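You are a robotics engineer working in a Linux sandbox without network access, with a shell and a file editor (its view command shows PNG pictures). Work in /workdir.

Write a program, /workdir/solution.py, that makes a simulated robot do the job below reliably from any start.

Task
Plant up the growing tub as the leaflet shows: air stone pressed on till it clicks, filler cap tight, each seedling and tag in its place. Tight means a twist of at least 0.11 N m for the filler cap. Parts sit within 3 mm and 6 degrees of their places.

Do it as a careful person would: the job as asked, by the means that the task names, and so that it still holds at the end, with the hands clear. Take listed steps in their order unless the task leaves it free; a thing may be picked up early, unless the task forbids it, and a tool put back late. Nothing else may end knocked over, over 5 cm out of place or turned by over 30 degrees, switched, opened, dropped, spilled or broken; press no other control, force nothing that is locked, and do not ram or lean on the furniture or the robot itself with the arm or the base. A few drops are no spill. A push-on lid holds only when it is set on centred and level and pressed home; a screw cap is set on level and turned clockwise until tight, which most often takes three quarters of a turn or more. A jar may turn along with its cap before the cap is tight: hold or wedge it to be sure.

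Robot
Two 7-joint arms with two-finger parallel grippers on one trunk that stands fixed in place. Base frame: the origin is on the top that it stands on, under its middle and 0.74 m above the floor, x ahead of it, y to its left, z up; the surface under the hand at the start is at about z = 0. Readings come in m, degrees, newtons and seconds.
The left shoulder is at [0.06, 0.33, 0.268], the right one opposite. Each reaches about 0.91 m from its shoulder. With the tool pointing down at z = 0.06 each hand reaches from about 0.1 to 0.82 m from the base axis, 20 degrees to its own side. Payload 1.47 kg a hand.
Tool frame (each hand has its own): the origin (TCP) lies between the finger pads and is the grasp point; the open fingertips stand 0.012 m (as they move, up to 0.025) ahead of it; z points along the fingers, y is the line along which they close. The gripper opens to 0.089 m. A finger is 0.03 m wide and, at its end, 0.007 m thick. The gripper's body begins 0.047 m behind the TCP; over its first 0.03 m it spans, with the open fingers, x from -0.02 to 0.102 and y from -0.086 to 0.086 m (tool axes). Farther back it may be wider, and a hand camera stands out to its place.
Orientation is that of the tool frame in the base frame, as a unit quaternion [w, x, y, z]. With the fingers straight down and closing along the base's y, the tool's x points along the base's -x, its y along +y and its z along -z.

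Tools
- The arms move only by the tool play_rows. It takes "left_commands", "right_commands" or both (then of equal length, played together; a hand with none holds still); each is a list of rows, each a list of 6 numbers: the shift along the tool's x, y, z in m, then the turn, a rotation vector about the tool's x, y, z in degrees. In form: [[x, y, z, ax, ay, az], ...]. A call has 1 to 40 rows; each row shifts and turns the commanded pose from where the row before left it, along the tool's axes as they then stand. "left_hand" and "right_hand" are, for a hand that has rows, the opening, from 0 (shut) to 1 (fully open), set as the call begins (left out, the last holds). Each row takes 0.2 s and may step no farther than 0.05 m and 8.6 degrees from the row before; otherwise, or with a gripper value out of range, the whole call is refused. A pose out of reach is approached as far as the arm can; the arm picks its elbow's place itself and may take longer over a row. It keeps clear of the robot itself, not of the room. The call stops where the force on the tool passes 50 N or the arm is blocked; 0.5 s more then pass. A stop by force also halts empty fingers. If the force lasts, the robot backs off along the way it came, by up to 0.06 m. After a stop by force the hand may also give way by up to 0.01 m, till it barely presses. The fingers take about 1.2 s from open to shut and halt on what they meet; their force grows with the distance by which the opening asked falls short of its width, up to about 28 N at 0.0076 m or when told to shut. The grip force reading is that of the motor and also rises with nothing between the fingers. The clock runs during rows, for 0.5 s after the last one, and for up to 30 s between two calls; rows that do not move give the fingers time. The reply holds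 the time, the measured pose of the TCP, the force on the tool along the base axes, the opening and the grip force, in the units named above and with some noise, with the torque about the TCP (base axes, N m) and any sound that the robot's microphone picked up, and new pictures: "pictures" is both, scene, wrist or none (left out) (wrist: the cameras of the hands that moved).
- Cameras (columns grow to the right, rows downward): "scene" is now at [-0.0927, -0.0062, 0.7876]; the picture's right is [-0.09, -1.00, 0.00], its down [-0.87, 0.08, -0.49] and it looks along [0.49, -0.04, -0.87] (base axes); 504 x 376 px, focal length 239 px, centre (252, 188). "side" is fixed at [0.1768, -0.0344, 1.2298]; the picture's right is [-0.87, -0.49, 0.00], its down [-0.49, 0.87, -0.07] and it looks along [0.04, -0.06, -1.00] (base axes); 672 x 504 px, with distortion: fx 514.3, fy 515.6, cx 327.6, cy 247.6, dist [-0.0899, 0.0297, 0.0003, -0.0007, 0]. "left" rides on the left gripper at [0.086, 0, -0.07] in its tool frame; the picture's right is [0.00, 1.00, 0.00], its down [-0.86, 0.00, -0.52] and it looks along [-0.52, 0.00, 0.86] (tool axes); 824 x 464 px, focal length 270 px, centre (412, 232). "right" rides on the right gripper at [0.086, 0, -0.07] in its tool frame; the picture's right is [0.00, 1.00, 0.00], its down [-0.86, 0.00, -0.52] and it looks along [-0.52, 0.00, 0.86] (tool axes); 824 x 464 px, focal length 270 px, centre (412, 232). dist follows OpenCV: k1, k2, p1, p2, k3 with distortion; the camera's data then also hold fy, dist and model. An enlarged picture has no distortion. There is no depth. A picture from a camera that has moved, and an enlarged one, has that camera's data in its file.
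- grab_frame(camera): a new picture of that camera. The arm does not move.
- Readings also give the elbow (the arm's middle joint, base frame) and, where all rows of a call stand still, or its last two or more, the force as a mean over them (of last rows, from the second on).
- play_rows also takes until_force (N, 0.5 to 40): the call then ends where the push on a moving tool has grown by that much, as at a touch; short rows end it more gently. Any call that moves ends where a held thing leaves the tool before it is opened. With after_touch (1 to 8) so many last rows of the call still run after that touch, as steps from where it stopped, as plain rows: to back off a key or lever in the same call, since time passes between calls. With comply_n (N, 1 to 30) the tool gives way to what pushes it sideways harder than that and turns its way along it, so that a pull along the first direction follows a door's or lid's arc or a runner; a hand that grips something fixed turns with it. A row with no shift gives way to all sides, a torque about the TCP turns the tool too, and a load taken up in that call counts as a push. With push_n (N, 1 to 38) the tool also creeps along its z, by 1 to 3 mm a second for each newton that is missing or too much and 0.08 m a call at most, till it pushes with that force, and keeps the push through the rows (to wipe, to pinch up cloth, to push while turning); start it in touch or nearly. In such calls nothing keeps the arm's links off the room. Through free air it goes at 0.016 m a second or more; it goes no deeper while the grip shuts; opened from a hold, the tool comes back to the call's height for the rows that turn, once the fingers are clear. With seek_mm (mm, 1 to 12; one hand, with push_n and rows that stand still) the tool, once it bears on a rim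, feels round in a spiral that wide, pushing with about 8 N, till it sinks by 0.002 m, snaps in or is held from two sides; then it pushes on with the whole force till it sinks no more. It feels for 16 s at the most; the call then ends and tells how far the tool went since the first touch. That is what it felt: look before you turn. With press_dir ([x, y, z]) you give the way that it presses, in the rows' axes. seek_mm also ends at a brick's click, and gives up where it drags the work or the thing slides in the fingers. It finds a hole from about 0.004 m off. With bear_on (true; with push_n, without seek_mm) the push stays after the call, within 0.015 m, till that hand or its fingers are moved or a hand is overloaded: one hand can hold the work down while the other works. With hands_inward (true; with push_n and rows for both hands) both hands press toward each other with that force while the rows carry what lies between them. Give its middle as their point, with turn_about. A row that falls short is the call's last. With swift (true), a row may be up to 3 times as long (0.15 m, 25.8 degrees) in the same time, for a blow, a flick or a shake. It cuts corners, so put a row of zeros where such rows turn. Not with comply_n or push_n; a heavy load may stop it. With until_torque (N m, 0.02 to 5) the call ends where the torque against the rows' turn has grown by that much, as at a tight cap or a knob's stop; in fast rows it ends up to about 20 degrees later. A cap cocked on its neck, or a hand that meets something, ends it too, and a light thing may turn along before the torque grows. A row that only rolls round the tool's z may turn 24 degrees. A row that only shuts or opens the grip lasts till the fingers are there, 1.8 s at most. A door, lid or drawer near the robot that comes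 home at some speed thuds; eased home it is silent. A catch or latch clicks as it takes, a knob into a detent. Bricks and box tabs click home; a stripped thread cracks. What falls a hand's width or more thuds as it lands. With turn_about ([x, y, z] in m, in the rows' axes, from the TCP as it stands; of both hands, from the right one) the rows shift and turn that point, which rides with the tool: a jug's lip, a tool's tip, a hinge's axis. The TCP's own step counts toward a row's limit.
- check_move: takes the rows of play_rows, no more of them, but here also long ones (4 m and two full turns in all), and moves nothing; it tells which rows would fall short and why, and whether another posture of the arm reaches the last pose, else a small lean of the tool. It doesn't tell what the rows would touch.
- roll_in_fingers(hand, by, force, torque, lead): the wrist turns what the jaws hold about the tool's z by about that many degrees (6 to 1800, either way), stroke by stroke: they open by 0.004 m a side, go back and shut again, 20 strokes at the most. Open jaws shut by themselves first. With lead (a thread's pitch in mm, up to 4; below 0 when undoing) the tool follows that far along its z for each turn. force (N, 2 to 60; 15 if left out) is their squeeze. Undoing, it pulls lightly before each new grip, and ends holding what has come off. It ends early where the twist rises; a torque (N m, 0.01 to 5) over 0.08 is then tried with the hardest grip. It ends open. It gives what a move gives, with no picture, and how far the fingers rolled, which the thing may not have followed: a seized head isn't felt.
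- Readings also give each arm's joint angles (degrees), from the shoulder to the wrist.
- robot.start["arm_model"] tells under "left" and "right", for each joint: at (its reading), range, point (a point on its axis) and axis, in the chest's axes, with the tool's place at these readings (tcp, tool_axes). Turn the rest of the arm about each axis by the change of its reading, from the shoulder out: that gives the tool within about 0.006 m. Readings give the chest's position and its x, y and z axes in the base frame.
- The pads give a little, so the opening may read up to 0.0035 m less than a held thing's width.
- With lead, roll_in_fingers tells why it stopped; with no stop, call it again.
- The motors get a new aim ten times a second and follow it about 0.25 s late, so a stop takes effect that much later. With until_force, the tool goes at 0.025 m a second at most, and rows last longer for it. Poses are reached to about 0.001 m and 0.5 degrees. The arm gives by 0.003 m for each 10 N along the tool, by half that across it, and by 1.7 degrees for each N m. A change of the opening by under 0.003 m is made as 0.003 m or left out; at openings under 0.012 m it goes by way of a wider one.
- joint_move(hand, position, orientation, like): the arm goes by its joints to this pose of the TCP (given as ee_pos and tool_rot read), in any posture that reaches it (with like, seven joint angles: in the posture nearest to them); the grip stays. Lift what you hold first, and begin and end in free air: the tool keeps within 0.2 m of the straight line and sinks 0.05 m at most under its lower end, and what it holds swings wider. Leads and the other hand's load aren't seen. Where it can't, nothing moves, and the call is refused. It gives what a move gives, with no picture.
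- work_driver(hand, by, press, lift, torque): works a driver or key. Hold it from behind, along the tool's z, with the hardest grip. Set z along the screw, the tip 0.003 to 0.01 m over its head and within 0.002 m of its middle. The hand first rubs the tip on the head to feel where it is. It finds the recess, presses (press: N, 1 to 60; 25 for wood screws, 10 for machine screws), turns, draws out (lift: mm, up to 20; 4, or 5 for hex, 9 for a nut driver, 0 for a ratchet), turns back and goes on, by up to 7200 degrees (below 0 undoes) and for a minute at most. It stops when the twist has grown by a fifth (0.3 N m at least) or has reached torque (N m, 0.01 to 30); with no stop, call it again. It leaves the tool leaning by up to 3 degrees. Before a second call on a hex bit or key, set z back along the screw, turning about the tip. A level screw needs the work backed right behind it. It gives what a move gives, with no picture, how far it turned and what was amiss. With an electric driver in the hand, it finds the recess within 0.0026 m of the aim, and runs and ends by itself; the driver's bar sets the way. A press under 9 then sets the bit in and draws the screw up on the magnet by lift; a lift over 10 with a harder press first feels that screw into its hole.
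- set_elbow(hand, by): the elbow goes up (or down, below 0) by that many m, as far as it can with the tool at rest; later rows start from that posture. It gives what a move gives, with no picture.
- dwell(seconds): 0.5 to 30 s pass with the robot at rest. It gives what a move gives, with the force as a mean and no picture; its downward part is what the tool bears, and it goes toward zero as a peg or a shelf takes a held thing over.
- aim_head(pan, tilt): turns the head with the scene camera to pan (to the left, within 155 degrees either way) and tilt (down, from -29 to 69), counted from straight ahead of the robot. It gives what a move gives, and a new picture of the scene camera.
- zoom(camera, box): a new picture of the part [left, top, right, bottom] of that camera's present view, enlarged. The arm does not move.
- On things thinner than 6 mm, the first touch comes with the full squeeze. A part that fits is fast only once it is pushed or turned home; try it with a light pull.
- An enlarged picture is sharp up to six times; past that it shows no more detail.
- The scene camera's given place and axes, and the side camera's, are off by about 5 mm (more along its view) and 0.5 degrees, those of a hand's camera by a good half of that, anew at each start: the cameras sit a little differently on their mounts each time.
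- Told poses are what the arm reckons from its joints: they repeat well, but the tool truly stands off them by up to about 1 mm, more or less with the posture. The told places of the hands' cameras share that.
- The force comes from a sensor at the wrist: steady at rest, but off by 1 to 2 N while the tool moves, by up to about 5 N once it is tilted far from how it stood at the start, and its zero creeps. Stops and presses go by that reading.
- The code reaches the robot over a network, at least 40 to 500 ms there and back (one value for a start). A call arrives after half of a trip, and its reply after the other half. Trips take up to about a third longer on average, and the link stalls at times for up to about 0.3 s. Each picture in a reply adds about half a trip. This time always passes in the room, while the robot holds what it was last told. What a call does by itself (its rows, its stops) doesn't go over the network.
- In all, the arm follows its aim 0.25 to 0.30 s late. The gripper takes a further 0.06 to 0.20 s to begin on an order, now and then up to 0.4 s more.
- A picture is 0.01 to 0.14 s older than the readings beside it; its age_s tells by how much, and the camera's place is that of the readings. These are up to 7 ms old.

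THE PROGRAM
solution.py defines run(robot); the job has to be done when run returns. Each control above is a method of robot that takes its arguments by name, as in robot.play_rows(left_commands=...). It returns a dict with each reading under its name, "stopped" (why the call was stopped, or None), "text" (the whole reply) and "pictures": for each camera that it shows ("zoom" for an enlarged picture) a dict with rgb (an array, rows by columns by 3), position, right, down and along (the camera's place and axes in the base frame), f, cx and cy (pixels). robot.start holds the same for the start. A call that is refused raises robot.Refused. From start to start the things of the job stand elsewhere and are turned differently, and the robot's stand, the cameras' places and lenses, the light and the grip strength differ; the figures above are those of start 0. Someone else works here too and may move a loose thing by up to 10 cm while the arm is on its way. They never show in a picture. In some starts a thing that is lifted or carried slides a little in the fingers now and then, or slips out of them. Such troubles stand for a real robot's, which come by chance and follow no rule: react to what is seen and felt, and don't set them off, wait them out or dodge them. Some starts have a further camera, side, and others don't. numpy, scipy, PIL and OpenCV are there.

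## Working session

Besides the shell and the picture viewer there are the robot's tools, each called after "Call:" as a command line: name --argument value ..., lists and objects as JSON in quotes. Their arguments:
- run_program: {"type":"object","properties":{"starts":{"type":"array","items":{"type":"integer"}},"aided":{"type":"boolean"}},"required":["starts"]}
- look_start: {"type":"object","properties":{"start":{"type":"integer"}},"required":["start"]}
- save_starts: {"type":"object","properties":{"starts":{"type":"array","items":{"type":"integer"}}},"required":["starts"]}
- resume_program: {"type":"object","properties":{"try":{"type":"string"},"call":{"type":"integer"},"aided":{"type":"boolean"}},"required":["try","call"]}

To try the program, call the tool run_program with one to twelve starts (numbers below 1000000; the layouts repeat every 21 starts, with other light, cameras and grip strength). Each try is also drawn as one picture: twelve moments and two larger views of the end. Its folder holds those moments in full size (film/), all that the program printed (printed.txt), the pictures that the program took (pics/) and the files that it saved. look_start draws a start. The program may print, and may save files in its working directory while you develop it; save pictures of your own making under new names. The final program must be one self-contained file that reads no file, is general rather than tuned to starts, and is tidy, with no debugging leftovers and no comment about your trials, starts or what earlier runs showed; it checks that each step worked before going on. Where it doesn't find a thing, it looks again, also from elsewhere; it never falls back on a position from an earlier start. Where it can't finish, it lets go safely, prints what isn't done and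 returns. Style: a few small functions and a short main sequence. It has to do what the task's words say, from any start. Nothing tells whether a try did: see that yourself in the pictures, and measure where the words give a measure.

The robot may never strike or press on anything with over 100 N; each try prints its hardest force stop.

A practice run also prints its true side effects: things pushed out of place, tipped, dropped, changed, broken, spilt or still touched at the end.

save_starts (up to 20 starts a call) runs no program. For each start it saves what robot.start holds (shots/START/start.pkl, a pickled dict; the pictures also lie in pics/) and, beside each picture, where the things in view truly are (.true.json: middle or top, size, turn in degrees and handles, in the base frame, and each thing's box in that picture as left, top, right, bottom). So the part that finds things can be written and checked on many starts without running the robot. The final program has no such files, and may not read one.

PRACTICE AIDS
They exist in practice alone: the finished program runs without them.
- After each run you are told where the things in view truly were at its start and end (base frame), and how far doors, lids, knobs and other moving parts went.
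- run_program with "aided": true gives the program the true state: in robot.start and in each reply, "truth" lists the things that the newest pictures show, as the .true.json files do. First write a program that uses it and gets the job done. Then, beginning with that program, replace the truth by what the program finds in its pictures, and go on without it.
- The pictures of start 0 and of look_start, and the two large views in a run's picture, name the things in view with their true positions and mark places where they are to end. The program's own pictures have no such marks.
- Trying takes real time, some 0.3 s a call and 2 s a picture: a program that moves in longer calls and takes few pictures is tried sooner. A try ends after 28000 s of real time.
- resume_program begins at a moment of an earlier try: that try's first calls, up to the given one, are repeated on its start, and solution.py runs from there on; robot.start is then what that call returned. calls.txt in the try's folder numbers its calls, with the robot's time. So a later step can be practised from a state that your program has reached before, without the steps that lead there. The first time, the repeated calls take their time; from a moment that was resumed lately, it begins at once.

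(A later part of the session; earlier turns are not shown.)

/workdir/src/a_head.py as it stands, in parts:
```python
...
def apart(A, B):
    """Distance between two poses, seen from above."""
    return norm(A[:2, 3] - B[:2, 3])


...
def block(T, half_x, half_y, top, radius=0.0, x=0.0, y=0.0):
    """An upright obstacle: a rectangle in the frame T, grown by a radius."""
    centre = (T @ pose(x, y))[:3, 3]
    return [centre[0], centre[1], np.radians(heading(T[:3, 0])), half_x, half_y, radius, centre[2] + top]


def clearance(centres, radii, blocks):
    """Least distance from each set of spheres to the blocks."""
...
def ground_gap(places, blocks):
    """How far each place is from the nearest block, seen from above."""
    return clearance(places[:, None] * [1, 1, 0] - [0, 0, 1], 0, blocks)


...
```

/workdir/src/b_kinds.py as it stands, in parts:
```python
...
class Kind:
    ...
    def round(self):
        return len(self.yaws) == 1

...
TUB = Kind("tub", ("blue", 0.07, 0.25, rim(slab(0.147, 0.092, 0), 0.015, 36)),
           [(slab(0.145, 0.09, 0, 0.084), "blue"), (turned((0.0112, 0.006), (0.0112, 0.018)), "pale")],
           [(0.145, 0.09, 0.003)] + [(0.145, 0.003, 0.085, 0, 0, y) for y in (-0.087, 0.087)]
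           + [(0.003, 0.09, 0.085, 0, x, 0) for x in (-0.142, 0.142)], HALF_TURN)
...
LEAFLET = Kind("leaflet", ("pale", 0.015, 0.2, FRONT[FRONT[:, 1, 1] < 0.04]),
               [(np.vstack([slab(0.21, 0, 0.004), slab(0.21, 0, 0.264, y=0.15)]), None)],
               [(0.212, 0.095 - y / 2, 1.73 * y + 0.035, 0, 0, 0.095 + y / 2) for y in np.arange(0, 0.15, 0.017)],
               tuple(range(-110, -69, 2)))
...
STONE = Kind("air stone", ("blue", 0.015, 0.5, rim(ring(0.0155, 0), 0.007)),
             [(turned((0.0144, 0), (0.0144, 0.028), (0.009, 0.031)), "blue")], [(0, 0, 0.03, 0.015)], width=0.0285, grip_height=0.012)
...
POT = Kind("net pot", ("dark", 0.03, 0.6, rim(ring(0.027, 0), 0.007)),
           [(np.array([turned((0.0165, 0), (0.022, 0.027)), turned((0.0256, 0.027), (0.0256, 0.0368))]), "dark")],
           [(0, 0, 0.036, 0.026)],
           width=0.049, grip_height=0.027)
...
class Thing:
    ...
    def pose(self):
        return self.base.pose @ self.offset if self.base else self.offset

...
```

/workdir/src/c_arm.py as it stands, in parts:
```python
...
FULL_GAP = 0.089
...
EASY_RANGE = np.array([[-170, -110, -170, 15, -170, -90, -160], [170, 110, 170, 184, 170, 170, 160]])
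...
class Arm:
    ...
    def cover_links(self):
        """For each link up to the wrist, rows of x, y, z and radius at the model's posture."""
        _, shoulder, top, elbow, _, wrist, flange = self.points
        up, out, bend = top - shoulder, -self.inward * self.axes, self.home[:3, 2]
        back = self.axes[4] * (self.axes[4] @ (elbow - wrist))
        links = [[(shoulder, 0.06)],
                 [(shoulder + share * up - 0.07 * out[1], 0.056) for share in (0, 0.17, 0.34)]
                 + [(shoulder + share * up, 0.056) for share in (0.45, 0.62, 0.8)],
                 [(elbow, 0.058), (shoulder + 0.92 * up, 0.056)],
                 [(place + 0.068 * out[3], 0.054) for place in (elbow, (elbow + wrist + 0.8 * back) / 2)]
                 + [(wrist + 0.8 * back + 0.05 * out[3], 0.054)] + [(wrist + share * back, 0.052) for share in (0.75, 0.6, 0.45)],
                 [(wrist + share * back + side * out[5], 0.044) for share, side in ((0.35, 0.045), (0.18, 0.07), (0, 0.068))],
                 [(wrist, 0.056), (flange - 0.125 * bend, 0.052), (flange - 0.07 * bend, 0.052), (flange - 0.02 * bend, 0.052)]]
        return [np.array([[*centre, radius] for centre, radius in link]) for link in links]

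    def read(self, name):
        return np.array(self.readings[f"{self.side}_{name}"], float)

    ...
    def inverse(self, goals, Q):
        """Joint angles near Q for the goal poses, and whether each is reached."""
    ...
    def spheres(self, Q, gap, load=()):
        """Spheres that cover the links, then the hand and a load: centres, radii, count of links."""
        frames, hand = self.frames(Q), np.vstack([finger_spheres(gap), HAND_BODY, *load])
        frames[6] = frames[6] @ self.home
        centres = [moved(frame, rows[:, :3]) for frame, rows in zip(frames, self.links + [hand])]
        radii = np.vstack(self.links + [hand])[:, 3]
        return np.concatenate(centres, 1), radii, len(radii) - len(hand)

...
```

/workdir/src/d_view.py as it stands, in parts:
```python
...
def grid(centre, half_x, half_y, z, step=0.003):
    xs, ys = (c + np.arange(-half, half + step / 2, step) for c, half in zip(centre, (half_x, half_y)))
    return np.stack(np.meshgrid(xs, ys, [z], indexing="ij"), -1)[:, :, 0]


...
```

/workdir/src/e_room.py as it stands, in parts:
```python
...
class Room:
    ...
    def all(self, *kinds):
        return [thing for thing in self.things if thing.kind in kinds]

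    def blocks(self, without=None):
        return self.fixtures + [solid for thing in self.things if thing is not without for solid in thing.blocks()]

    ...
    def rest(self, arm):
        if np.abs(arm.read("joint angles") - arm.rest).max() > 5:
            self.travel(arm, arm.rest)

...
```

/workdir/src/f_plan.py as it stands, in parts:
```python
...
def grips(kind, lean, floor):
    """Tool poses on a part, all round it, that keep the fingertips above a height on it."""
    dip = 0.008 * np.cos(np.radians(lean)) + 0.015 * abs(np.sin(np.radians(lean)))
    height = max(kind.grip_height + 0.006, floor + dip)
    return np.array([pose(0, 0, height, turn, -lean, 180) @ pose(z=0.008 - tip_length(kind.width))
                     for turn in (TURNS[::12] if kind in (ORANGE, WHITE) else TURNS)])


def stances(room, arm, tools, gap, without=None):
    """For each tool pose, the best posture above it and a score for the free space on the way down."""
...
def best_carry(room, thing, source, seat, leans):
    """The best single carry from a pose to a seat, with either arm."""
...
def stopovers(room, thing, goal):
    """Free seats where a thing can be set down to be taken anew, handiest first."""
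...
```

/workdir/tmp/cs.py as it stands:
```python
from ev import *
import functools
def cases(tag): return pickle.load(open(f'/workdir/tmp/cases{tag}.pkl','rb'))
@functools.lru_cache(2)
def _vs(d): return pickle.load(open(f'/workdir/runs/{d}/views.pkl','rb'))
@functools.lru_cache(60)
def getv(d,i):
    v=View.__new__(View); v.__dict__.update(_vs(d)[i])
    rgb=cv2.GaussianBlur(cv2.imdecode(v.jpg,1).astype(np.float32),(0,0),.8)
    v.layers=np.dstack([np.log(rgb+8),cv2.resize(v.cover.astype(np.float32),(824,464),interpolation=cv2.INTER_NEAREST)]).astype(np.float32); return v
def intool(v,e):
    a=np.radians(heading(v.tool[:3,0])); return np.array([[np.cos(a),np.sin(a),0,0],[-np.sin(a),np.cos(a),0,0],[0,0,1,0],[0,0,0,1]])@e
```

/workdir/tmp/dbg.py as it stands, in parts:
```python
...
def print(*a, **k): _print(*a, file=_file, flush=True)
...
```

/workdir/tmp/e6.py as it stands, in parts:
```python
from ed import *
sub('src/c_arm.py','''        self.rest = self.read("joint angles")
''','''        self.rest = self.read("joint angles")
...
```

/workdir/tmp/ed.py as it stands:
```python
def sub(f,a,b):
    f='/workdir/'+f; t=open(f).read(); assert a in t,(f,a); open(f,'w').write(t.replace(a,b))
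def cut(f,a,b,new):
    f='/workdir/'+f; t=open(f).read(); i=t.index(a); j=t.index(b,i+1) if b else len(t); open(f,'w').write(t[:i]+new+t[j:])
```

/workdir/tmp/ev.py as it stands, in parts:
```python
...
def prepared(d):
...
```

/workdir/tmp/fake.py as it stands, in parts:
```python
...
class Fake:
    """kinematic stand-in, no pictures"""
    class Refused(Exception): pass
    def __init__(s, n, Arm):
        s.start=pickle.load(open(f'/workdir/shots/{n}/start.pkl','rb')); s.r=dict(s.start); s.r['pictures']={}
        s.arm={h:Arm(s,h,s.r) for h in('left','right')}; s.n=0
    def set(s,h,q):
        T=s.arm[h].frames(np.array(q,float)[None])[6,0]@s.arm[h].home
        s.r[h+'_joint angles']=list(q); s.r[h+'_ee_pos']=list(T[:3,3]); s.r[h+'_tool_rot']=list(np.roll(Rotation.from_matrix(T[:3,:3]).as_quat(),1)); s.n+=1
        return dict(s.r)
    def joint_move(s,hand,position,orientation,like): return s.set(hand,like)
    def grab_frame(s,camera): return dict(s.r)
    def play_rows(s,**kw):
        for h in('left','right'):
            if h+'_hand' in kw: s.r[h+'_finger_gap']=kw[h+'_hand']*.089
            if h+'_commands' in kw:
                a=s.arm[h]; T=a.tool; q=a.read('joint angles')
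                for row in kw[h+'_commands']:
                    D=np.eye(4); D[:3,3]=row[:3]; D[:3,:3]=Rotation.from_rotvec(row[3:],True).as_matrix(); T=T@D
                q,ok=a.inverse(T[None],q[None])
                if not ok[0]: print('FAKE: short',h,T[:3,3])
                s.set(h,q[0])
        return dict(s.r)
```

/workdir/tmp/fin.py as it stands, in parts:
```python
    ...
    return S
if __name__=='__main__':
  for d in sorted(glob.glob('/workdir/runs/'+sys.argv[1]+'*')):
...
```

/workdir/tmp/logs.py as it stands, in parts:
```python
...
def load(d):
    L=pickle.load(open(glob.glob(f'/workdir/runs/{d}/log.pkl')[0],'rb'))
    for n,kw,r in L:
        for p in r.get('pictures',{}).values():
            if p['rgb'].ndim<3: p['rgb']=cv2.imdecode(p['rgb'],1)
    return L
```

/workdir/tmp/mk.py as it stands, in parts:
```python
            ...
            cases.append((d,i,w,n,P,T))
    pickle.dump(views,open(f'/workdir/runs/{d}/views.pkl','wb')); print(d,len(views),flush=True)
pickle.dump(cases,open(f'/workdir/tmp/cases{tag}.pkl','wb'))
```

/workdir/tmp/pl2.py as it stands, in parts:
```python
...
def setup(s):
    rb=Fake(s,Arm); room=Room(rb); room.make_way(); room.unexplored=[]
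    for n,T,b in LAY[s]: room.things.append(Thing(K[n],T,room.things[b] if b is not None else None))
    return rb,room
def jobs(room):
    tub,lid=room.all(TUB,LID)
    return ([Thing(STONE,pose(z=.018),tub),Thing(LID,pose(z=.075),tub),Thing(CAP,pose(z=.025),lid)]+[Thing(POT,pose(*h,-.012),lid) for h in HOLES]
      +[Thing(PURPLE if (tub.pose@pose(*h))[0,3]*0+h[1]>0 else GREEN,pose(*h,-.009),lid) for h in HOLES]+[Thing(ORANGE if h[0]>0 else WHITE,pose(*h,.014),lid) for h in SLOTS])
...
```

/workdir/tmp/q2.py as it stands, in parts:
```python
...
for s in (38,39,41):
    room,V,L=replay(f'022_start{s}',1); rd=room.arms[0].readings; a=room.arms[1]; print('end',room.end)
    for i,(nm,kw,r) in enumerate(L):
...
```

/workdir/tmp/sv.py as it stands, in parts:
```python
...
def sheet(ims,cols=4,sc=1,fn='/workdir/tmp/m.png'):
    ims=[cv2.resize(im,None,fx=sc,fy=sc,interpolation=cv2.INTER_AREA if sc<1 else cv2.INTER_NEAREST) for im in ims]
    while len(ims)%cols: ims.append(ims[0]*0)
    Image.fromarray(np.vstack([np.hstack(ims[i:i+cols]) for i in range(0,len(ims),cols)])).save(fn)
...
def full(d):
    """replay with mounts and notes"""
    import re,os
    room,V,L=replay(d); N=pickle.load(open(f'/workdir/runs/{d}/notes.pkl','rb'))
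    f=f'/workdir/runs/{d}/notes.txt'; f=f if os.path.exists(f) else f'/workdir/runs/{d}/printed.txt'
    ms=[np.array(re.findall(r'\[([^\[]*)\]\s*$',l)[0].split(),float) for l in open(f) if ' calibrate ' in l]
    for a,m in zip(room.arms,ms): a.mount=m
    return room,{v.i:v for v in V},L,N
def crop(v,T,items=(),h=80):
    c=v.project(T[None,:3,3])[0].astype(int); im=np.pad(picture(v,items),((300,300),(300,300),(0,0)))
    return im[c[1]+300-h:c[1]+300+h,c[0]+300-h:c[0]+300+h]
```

```bash
cd /workdir/tmp; python3 - <<'E'
from ed import *
sub('src/c_arm.py','[(place + 0.068 * out[3], 0.054) for place in (elbow, (elbow + wrist + 0.8 * back) / 2)]','[(elbow + 0.068 * out[3], 0.067), ((elbow + wrist + 0.8 * back) / 2 + 0.068 * out[3], 0.06)]')
E
(timeout 550 python3 pl2.py 0 1 2 3 4 5 6 7 8 9 10 > pl_a.txt 2>&1 & timeout 550 python3 pl2.py 11 12 13 14 15 16 17 18 19 20 > pl_b.txt 2>&1; wait); cat pl_a.txt pl_b.txt | sed 's/ 1[0-9]\]/]/g' | cut -c1-330
```

```text
0: air[l] lid[l] fil[l-24][l] net[r] net[r-42 9][r] net[r] net[r] pur[r-24][l] gre[r-36][l] pur[r] gre[r] ora[r] ora[r] whi[r] whi[r] 47 23s
1: air[l] lid[l] fil[r] net[r] net[r-36][r] net[r] net[r] pur[r] gre[r] pur[r] gre[r] ora[r] ora[r] whi[r] whi[r] 39 7s
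2: air[l-12][l] lid[l] fil[l-24 8][l] net[l] net[r-24][l] net[l] net[r-24 5][r12] pur[l12] gre[l] pur[r] gre[r12] ora[r] ora[r12] whi[r] whi[r] 48 37s
3: air[l] lid[l] fil[r-24][l] net[r12] net[r] net[r] net[r] pur[r12] gre[r] pur[r] gre[r] ora[r-12] ora[r] whi[r] whi[r] 40 9s
4: air[l 9] lid[l] fil[l] net[l-12] net[r-42 6][l] net[r] net[r-12] pur[r] gre[r] pur[r] gre[r-12] ora[r] ora[r] whi[r] whi[l-42 9] 44 37s
5: air[l] lid[l] fil[l] net[r-24 8][l] net[r] net[r-12 7] net[r] pur[r] gre[r] pur[r] gre[r] ora[r] ora[r] whi[r] whi[r] 40 8s
6: air[l-36 8][l] lid[l] fil[l-24 9][l] net[l-12] net[r] net[r] net[r-42 -4][r] pur[r12 7] gre[l] pur[r-12 9] gre[r] ora[r] ora[r] whi[r] whi[r] 43 37s
7: airFAIL no arm can take the air stone to its place[array([ 38.,  -5.,   0., 119.,  -0.,  66., -55.]), array([  8., -14.,   0., 128.,  -0.,  66., -82.]), array([ 38.,  -5.,   0., 119.,  -0.,  66., -55.])] lid[r12] fil[r] net[r12] net[r] net[r-12 7] net[r] pur[r12] gre[r] pur[r-12 9] gre[r] ora[r] ora[r] whi[r12] whi[r] 32 9s
8: air[l24 9][l] lid[l] fil[l-24][l] net[l] net[r-24][l] net[r] net[r] pur[r12] gre[r-36][l] pur[r] gre[r] ora[r] ora[r] whi[r] whi[r] 48 23s
9: air[l-24 9][l] lid[l] fil[l] net[r-24 9][r] net[r-36 9][r] net[r] net[r12] pur[r] gre[r] pur[r] gre[r] ora[r] ora[r] whi[r] whi[r] 43 17s
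10: air[l-12][l] lid[l] fil[l-42 9][l] net[r 6] net[r12] net[r] net[r24 7][l] pur[l] gre[l] pur[r] gre[r] ora[r] ora[r48 8] whi[r] whi[r] 46 55s
11: air[r 9] lid[r] fil[r] net[r] net[r12] net[r] net[r12] pur[r] gre[r12] pur[r] gre[r] ora[r] ora[r] whi[r] whi[r] 34 4s
12: air[r 9] lid[r] fil[r] net[r] net[r] net[r-12 9] net[r] pur[r] gre[r] pur[r12] gre[r] ora[r] ora[r] whi[r] whi[r] 34 5s
13: air[l24 9][l] lid[l] fil[l] net[l] net[r] net[r24 7][r] net[r] pur[r] gre[r] pur[r12] gre[r-12] ora[r] ora[r] whi[r] whi[r] 43 12s
14: air[l] lid[l] fil[r-24 9][r] net[r] net[r] net[r] net[r] pur[r24 5][l] gre[r-12] pur[r] gre[r-12 8] ora[r] ora[r] whi[r] whi[r] 42 29s
15: air[l-24 8][l] lid[l] fil[l] net[r] net[r-12 9] net[r] net[r-36][r] pur[l] gre[r-12] pur[r] gre[r24 7][r] ora[r] ora[r] whi[r] whi[r] 47 19s
16: air[l] lid[l] fil[l-36 9][l] net[l] net[r-24][l] net[r-24][l] net[r] pur[l] gre[l] pur[r-12 8] gre[r] ora[l12 9] ora[r] whi[r] whi[r] 51 16s
17: air[l] lid[l] fil[l 9] net[l] net[r-36 8][l] net[r12] net[r] pur[l] gre[r-12] pur[r-36 9][l] gre[r] ora[l] ora[r] whi[l] whi[r] 51 15s
18: air[l24 6][l] lid[l] fil[l-36 8][r] net[r] net[l-12] net[r] net[r-36 4][l] pur[l] gre[l] pur[r-12] gre[r-12 8] ora[r] ora[r] whi[r] whi[r24] 47 45s
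19: air[r-36 8][r] lid[l] fil[l] net[r12] net[r36 8][r] net[r12] net[r] pur[r] gre[r] pur[r12] gre[r] ora[r] ora[r] whi[r] whi[r] 44 16s
20: air[l] lid[l] fil[l-24 8][r] net[l -4][l] net[r] net[r-12] net[r] pur[l] gre[l] pur[r-12] gre[r-36 8][l] ora[r] ora[r] whi[l-24 9] whi[r] 53 42s
```

```bash
cd /workdir/tmp; cat > q5.py <<'E'
from pl2 import *
np.set_printoptions(precision=3,suppress=True,linewidth=200)
def parts(room,arm,Q,gap,without):
    centres, radii, links = arm.spheres(Q, gap)
    other = room.other(arm)
    theirs, their_radii, _ = other.spheres(other.rest[None], FULL_GAP)
    between = (norm(centres[:, :, None] - theirs[0], axis=-1) - their_radii - radii[:, None]).min()-.06
    columns = [block(arm.foot, 0, 0, 0.34, 0.06), block(other.foot, 0, 0, 0.25, 0.052)]
    own = clearance(centres[:, links:], radii[links:], columns)[0]
    out={'between':between,'own':own}
    for i,f in enumerate(room.fixtures): out[f'fix{i}']=clearance(centres,radii,[f])[0]
    for t in room.things:
        if t is not without and t.blocks(): out[t.kind.name]=min(out.get(t.kind.name,9),clearance(centres,radii,t.blocks())[0])
    out['range']=np.minimum(Q - EASY_RANGE[0], EASY_RANGE[1] - Q).min()*.001
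    return {k:round(float(v)*1e3) for k,v in out.items() if v<.012}
for s,kind in ((7,STONE),(6,POT),(20,POT)):
    rb,room=setup(s)
    print(s,'end',room.end,'tub',room.all(TUB)[0].pose[:2,3])
    for th in room.all(kind):
        best=[]
        for arm in room.arms:
            for lean in (0,12,-12,24,-24,36,-36,-42,48,58):
                if apart(arm.foot,th.pose)>.85: continue
                h=grips(kind,lean,.005); Q,sc=stances(room,arm,th.pose@h,kind.width+.027,th); i=sc.argmax(); best.append((sc[i],arm,lean,Q[i],th.pose@h[i]))
        best.sort(key=lambda b:-b[0])
        print('  ',th.pose[:2,3],[(round(b[0]*1e3),b[1].side[0],b[2]) for b in best[:5]])
        b=best[0]
        if b[0]<.005:
            q,_=b[1].inverse(b[4][None],b[3][None]); print('      ',b[3].round(),parts(room,b[1],b[3][None],kind.width+.027,th),q.round(),parts(room,b[1],q,kind.width+.027,th))
E
python3 q5.py
```

```text
7 end -0.8559999999999999 tub [ 0.246 -0.284]
   [ 0.062 -0.14 ] [(12, 'r', -24), (11, 'r', -42), (11, 'r', -36), (10, 'r', 36), (10, 'r', 58)]
6 end -0.45199999999999957 tub [0.364 0.061]
   [ 0.541 -0.252] [(12, 'r', -24), (12, 'r', -36), (12, 'r', -12), (12, 'r', -42), (12, 'r', 0)]
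   [ 0.34  -0.305] [(12, 'r', 0), (12, 'r', -12), (11, 'r', 12), (11, 'r', -24), (9, 'r', 24)]
   [ 0.055 -0.202] [(9, 'r', -42), (-4, 'r', -36), (-13, 'r', 48), (-15, 'r', 58), (-24, 'r', 36)]
   [ 0.184 -0.166] [(12, 'r', -36), (11, 'l', -24), (11, 'l', -12), (11, 'r', -24), (10, 'r', -12)]
20 end -0.44799999999999957 tub [0.295 0.109]
   [ 0.634 -0.224] [(12, 'r', -12), (12, 'r', 0), (12, 'r', 12), (12, 'r', 24), (12, 'r', 36)]
   [ 0.075 -0.082] [(-2, 'l', 24), (-3, 'l', 12), (-3, 'r', 12), (-4, 'r', -42), (-4, 'r', 48)]
       [ 86. -29.   5. 149.  -6.  37.  19.] {'between': 8, 'fix2': -2} [[ 41.   8.  37. 149. -89.   6.  90.]] {'fix2': -2, 'fix3': 6}
   [ 0.377 -0.271] [(12, 'r', 12), (12, 'r', 0), (11, 'r', 24), (11, 'r', -12), (11, 'r', -24)]
   [ 0.308 -0.359] [(12, 'r', -24), (12, 'r', -12), (11, 'l', 36), (11, 'r', 24), (11, 'r', 0)]
```

```bash
cd /workdir/tmp; cat > q6.py <<'E'
exec(open('q5.py').read().split('for s,kind')[0])
rb,room=setup(7); th=room.all(STONE)[0]; seat=jobs(room)[0]
for arm in room.arms:
  for lean in (0,6,-6,12,-12):
    h=grips(STONE,lean,STONE.grip_height); Q,sc=stances(room,arm,seat.pose@h,STONE.width+.016,th); i=sc.argmax()
    q,_=arm.inverse((seat.pose@h[i])[None],Q[i][None])
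    print(arm.side,lean,round(sc[i]*1e3),Q[i].round(),parts(room,arm,Q[i][None],.045,th),q.round(),parts(room,arm,q,.045,th))
print(room.all(LEAFLET)[0].pose[:2,3],[a.rest.round() for a in room.arms])
rb,room=setup(6); th=room.all(POT)[2]; J=jobs(room)
for so in stopovers(room,th,J[6].pose):
    c=best_carry(room,th,th.pose,so,(-42,)); o=best_carry(room,th,so.pose,J[6],(0,12,-12)); print(so.pose[:2,3],c.score,c.arm.side,o.score)
E
python3 q6.py
```

```text
left 0 -35 [73. 36. -0. 63.  0. 81. 39.] {'between': -24} [[73. 45. -0. 81. -0. 54. 39.]] {'between': -35}
left 6 -35 [ 72.  32.  -1.  71.   6.  74. -54.] {'between': -35} [[ 72.  42.  -1.  87.   7.  48. -57.]] {'between': -20}
left -6 -12 [ 55.  42.  30.  57. -14.  87.  75.] {'between': 4} [[ 53.  50.  27.  77. -17.  60.  76.]] {'between': -10, 'tub': 5}
left 12 -28 [ 71.  31.  -3.  73.  14.  73. -74.] {'between': -28} [[ 71.  41.  -2.  88.  17.  48. -80.]] {'between': -7}
left -12 -2 [70. 44. -2. 50. 12. 92. 64.] {'between': 5} [[71. 49. -2. 72. 14. 64. 58.]] {'between': -1, 'tub': -1}
right 0 -1000 [ 14. -62.  -0. 157.  -0.  84.   3.] {} [[ 14. -44.  -0. 178.  -0.  40.   3.]] {'range': 6}
right 6 4 [-16. -59.  21. 153.  15.  90. 148.] {} [[-12. -40.  39. 177.  32.  47. 148.]] {'range': 7}
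right -6 5 [ 45. -58. -19. 153. -17.  90.  -5.] {} [[ 40. -39. -34. 177. -32.  47.  -3.]] {'tub': 9, 'range': 7}
right 12 9 [  45.  -54.  -25.  149.  -13.   92. -144.] {} [[  45.  -34.  -43.  172.  -26.   50. -146.]] {}
right -12 9 [ 16. -50.   5. 151.  -3.  88. -37.] {} [[ 14. -30.   8. 175.  -4.  45. -32.]] {'range': 9}
[ 0.514 -0.351] [array([-50., -33.,  -0., 120.,   0.,  73.,  -0.]), array([-50., -33.,  -0., 120.,   0.,  73.,  -0.])]
[0.175 0.103] -0.004790507757837837 right 0.014363276110207712
[0.2   0.003] -0.01350545694226675 right 0.013317807333157482
[0.225 0.228] -0.017665411445470274 right 0.007904256780072083
[0.175 0.103] -0.004790507757837837 right 0.014363276110207712
[0.3   0.278] -0.015897657251221217 right 0.011824638764298893
[0.2   0.003] -0.01350545694226675 right 0.013317807333157482
```

```bash
cd /workdir/tmp; cat > q6.py <<'E'
exec(open('q5.py').read().split('for s,kind')[0])
rb,room=setup(6); th=room.all(POT)[2]; J=jobs(room)
for j in J[:6]:
    t=min([t for t in room.all(j.kind) if t.base is None and t is not th],key=lambda t:apart(t.pose,j.pose)); t.offset,t.base=j.offset,j.base
print([(t.kind.name[:3],t.pose[:2,3].round(2)) for t in room.things if not t.base])
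for so in stopovers(room,th,J[6].pose):
    c=best_carry(room,th,th.pose,so,(-42,)); o=best_carry(room,th,so.pose,J[6],(0,12,-12)); print(so.pose[:2,3],c.score,c.arm.side,o.score)
    q,_=c.arm.inverse((c.seat.pose@c.grip)[None],c.last[None]); print('   ',c.last.round(),parts(room,c.arm,c.last[None],.065,th),q.round(),parts(room,c.arm,q,.065,th))
arm=room.arms[1]; h=grips(POT,-42,.005)
P=grid((.3,room.end+.4),.25,.35,0,.05)
for row in P:
    print('%.2f'%row[0,0,],' '.join('%4d'%max(-99,stances(room,arm,pose(*p)@h,.065,th)[1].max()*1e3) if ground_gap(p[None],room.blocks(th))[0]>.046 else '   .' for p in row))
print(P[0,:,1])
E
python3 q6.py
```

```text
[('tub', array([0.36, 0.06])), ('lea', array([0.51, 0.09])), ('tag', array([ 0.46, -0.25])), ('gre', array([ 0.29, -0.21])), ('gre', array([ 0.14, -0.05])), ('pur', array([ 0.24, -0.35])), ('pur', array([ 0.24, -0.28])), ('net', array([ 0.05, -0.2 ]))]
[0.175 0.053] -0.010241267320122892 right 0.014213715432753782
    [ 46. -36.  15. 156.  60.  43.  95.] {'fix0': -2} [[ 53.   4.  14. 154. 115.  27.  31.]] {'tub': 4, 'lid': 6, 'green seedling': -1}
[ 0.2   -0.122] -0.005543240173657992 right 0.01419436336150516
    [ 57. -13.  18. 130. -17. 100. -29.] {} [[ 56.  11.  18. 142. -25.  68. -12.]] {'tub': 8, 'lid': 10, 'green seedling': -1}
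[ 0.35  -0.297] -0.0038037963600199417 right 0.013950524255939973
    [  7.  -6. -19. 123.  20.  99.  30.] {'fix0': 0, 'fix1': 7} [[  7.  17. -18. 134.  28.  70.  14.]] {'orange tag': 4, 'white tag': 2}
[ 0.2   -0.147] -0.006218089113151413 right 0.013244400874897049
    [ 54. -14.  14. 130. -12. 102. -22.] {} [[ 53.  10.  14. 143. -18.  68.  -9.]] {'tub': -2, 'lid': 0, 'green seedling': 0}
[ 0.1   -0.172] 0.005592747733866262 right -0.031135527974280906
    [ 21. -40.  11. 150.  26. 107.  26.] {} [[ 21.  -8.  21. 166.  33.  61.  14.]] {}
[0.175 0.053] -0.010241267320122892 right 0.014213715432753782
    [ 46. -36.  15. 156.  60.  43.  95.] {'fix0': -2} [[ 53.   4.  14. 154. 115.  27.  31.]] {'tub': 4, 'lid': 6, 'green seedling': -1}
0.05    .    .    .    .    9   -3   -8    .    .    .  -20  -11  -37    .    .
0.10    .    .    .    .    9   -1  -12    .    .    .    3    0  -38    .    .
0.15   -4    .    .   10   11    9    .    .    .   -2    9   10  -30  -61    .
0.20   -7    .    .    .   10    0   -9    .  -20  -15   -8  -13  -24  -31  -47
0.25    .    .    .    .    .    1    .    .    .    .    .    .    .  -16   -2
0.30   11    .    .    .    .    .    .    .    .    .    .    .    .    .   -9
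0.35   11   11   -2    3    .   -7    .    .    .    .    .    .    .    .  -11
0.40    9    .    .    .    .    .    .    .    .    .    .    .    .    .  -13
0.45    9    .    .    .    .    .    .    .    .    .    .    .    .    .   -9
0.50   10    .    .    .    .    .    .    .    .    .    .    .    .    .    .
0.55   11   11   11   11   11    .    .    .    .    .    .    .    .    .    .
[-0.402 -0.352 -0.302 -0.252 -0.202 -0.152 -0.102 -0.052 -0.002  0.048  0.098  0.148  0.198  0.248  0.298]
```

```bash
cd /workdir/tmp; cat > fall.py <<'E'
from ev import *
import re,ast,copy
def pack(v,L):
    u=copy.copy(v); u.arm=types.SimpleNamespace(mount=v.arm.mount,grey=v.arm.grey,side=v.arm.side)
    u.jpg=cv2.imencode('.jpg',L[v.i][2]['pictures'][v.arm.side]['rgb'],[1,97,cv2.IMWRITE_JPEG_SAMPLING_FACTOR,cv2.IMWRITE_JPEG_SAMPLING_FACTOR_444])[1]; u.cover=v.layers[::4,::4,3].astype(np.float16); del u.layers
    return u.__dict__
out=[]
for s in range(33,42):
    d=f'022_start{s}'; room,V,L,N=prepared(d)
    lines=open(f'/workdir/runs/{d}/notes.txt').read().split('\n')
    e=[int(l.split()[1]) for l in lines if l.startswith('EXPLORE')][0]
    F=[(int(l.split()[1]),ast.literal_eval(l.split(' ',2)[2])) for l in lines if l.startswith('FALLEN')]
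    end=[int(l.split()[1]) for l in lines if l.startswith('END')][0]
    far=[i for i in V if e<=i<F[0][0]]
    allt={}
    for i in far:
        for t in V[i].truth: allt[(t['name'],tuple(np.round(t['centre'],2)))]=t
    pickle.dump({i:pack(v,L) for i,v in V.items() if i>=e},open(f'/workdir/runs/{d}/views.pkl','wb'))
    for (i,t),(j,_) in zip(F,F[1:]+[(end,0)]):
        vs=[k for k in V if i<=k<j]
        if vs: t=min([x for k in vs[-1:] for x in V[k].truth if x['name']==t['name']]+[dict(t,centre=[9,9,9])],key=lambda x:norm(np.subtract(x['centre'],t['centre'])))
        out.append(dict(d=d,far=far,near=vs,t=t,end=room.end,all=list(allt.values())))
pickle.dump(out,open('falls.pkl','wb'))
for k,c in enumerate(out): t=c['t']; print(k,c['d'][-2:],len(c['near']),t['name'][:12],np.round(np.array(t['centre'])*1e3).astype(int),t['tilt'],t['yaw'])
print(out[0]['t'])
E
python3 fall.py | paste - - | cut -c1-250
```

```text
0 33 6 net pot [ 324 -352   97] 43 13.0	1 33 6 green basil  [ 400 -428   17] 86 -125.0
2 33 6 experiment t [ 296 -383    7] 90 -146.0	3 33 6 control tag [ 409 -633   46] 0 -83.0
4 33 0 net pot [ 671 -558 -718] 74 -122.0	5 33 6 purple basil [ 381 -110   17] 86 12.0
6 33 6 filler cap [92 90 20] 90 -136.0	7 34 6 green basil  [ 370 -246   17] 86 2.0
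8 34 6 control tag [ 463 -306    1] 90 51.0	9 34 6 net pot [ 374 -475   18] 0 -66.0
10 34 6 purple basil [ 373 -173   17] 86 -85.0	11 34 6 net pot [ 426 -381   22] 74 -47.0
12 34 6 experiment t [ 527 -434   46] 0 -91.0	13 34 6 filler cap [320 182   9] 0 22.0
14 35 0 net pot [ 724 -570 -718] 74 -162.0	15 35 6 control tag [ 465 -577   46] 0 -90.0
16 35 0 green basil  [ 172 -239   17] 86 65.0	17 35 6 net pot [ 325 -592   18] 0 -26.0
18 35 0 purple basil [ 151 -297   39] 0 -91.0	19 35 6 experiment t [ 462 -625   46] 6 -90.0
20 35 6 filler cap [ 153 -175    9] 0 -51.0	21 36 6 net pot [ 207 -462   18] 0 -105.0
22 36 6 net pot [ 313 -348   18] 0 -2.0	23 36 6 green basil  [ 245 -397   17] 86 -5.0
24 36 6 experiment t [ 376 -293    1] 90 -7.0	25 36 6 control tag [ 461 -316   46] 3 -80.0
26 36 6 net pot [ 416 -418   22] 74 -23.0	27 36 6 purple basil [ 344 -149   23] 86 -66.0
28 36 6 air stone [253  45  21] 0 64.0	29 36 6 filler cap [328 145   9] 180 2.0
30 37 6 net pot [ 282 -481   22] 74 -129.0	31 37 6 green basil  [253  92  23] 86 168.0
32 37 6 experiment t [ 327 -304   46] 0 -63.0	33 37 6 net pot [ 449 -433   18] 180 -6.0
34 37 6 control tag [ 347 -344   46] 9 -64.0	35 37 6 purple basil [ 243 -325   39] 0 93.0
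36 37 6 air stone [390 -26  15] 90 -167.0	37 37 6 filler cap [210 135  15] 0 -42.0
38 38 0 green basil  [ 382 -376 -723] 86 -163.0	39 38 6 control tag [ 461 -216   46] 8 -98.0
40 38 0 net pot [ 761 -344 -718] 74 154.0	41 38 8 purple basil [ 185 -200   39] 0 -74.0
42 38 6 experiment t [353 -45   1] 90 -95.0	43 39 6 green basil  [112  -8  17] 86 -18.0
44 39 6 net pot [ 338 -142   18] 0 -169.0	45 39 6 experiment t [382 -80   1] 90 -92.0
46 39 6 purple basil [491  66  17] 86 -159.0	47 39 6 control tag [ 442 -260   46] 0 -86.0
48 39 6 filler cap [195 274   9] 0 -70.0	49 40 6 net pot [ 302 -257   28] 74 165.0
50 40 6 green basil  [ 589 -598   17] 86 31.0	51 40 6 control tag [ 311 -616    9] 103 -106.0
52 40 6 net pot [ 140 -673   18] 180 -166.0	53 40 6 purple basil [ 522 -828   17] 86 130.0
54 40 6 experiment t [ 335 -501    1] 90 -149.0	55 40 6 filler cap [187  71   9] 0 162.0
56 41 6 experiment t [ 459 -170   46] 9 -85.0	57 41 6 control tag [ 404 -183    1] 90 -86.0
58 41 6 net pot [ 635 -226   18] 0 -33.0	59 41 6 purple basil [268 -59  39] 0 -125.0
60 41 6 air stone [361 253  15] 180 -144.0	61 41 6 filler cap [187 429   9] 0 -28.0
{'name': 'net pot', 'centre': [0.324, -0.352, 0.097], 'size': [0.052, 0.049, 0.036], 'yaw': 13.0, 'tilt': 43, 'foot_top_z': [0.061, 0.133]}	
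```

```bash
cd /workdir/tmp; cat > f1.py <<'E'
from cs import *
F=pickle.load(open('falls.pkl','rb'))
def pic(k,j,h=60,items=()):
    c=F[k]; v=getv(c['d'],c['near'][j]); im=crop(v,pose(*c['t']['centre']),items,h).copy(); cv2.putText(im,str(k),(2,12),0,.45,(255,255,0)); return im
if __name__=='__main__':
    ks=list(map(int,sys.argv[1:]))
    sheet([pic(k,j) for k in ks for j in (1,3,5)],cols=9,sc=1.4)
E
python3 f1.py 0 1 5 2 6 13 29 8 24 51 11 33 52 49 27 28 36 60 53 43 34
```

```text
(no output)
```

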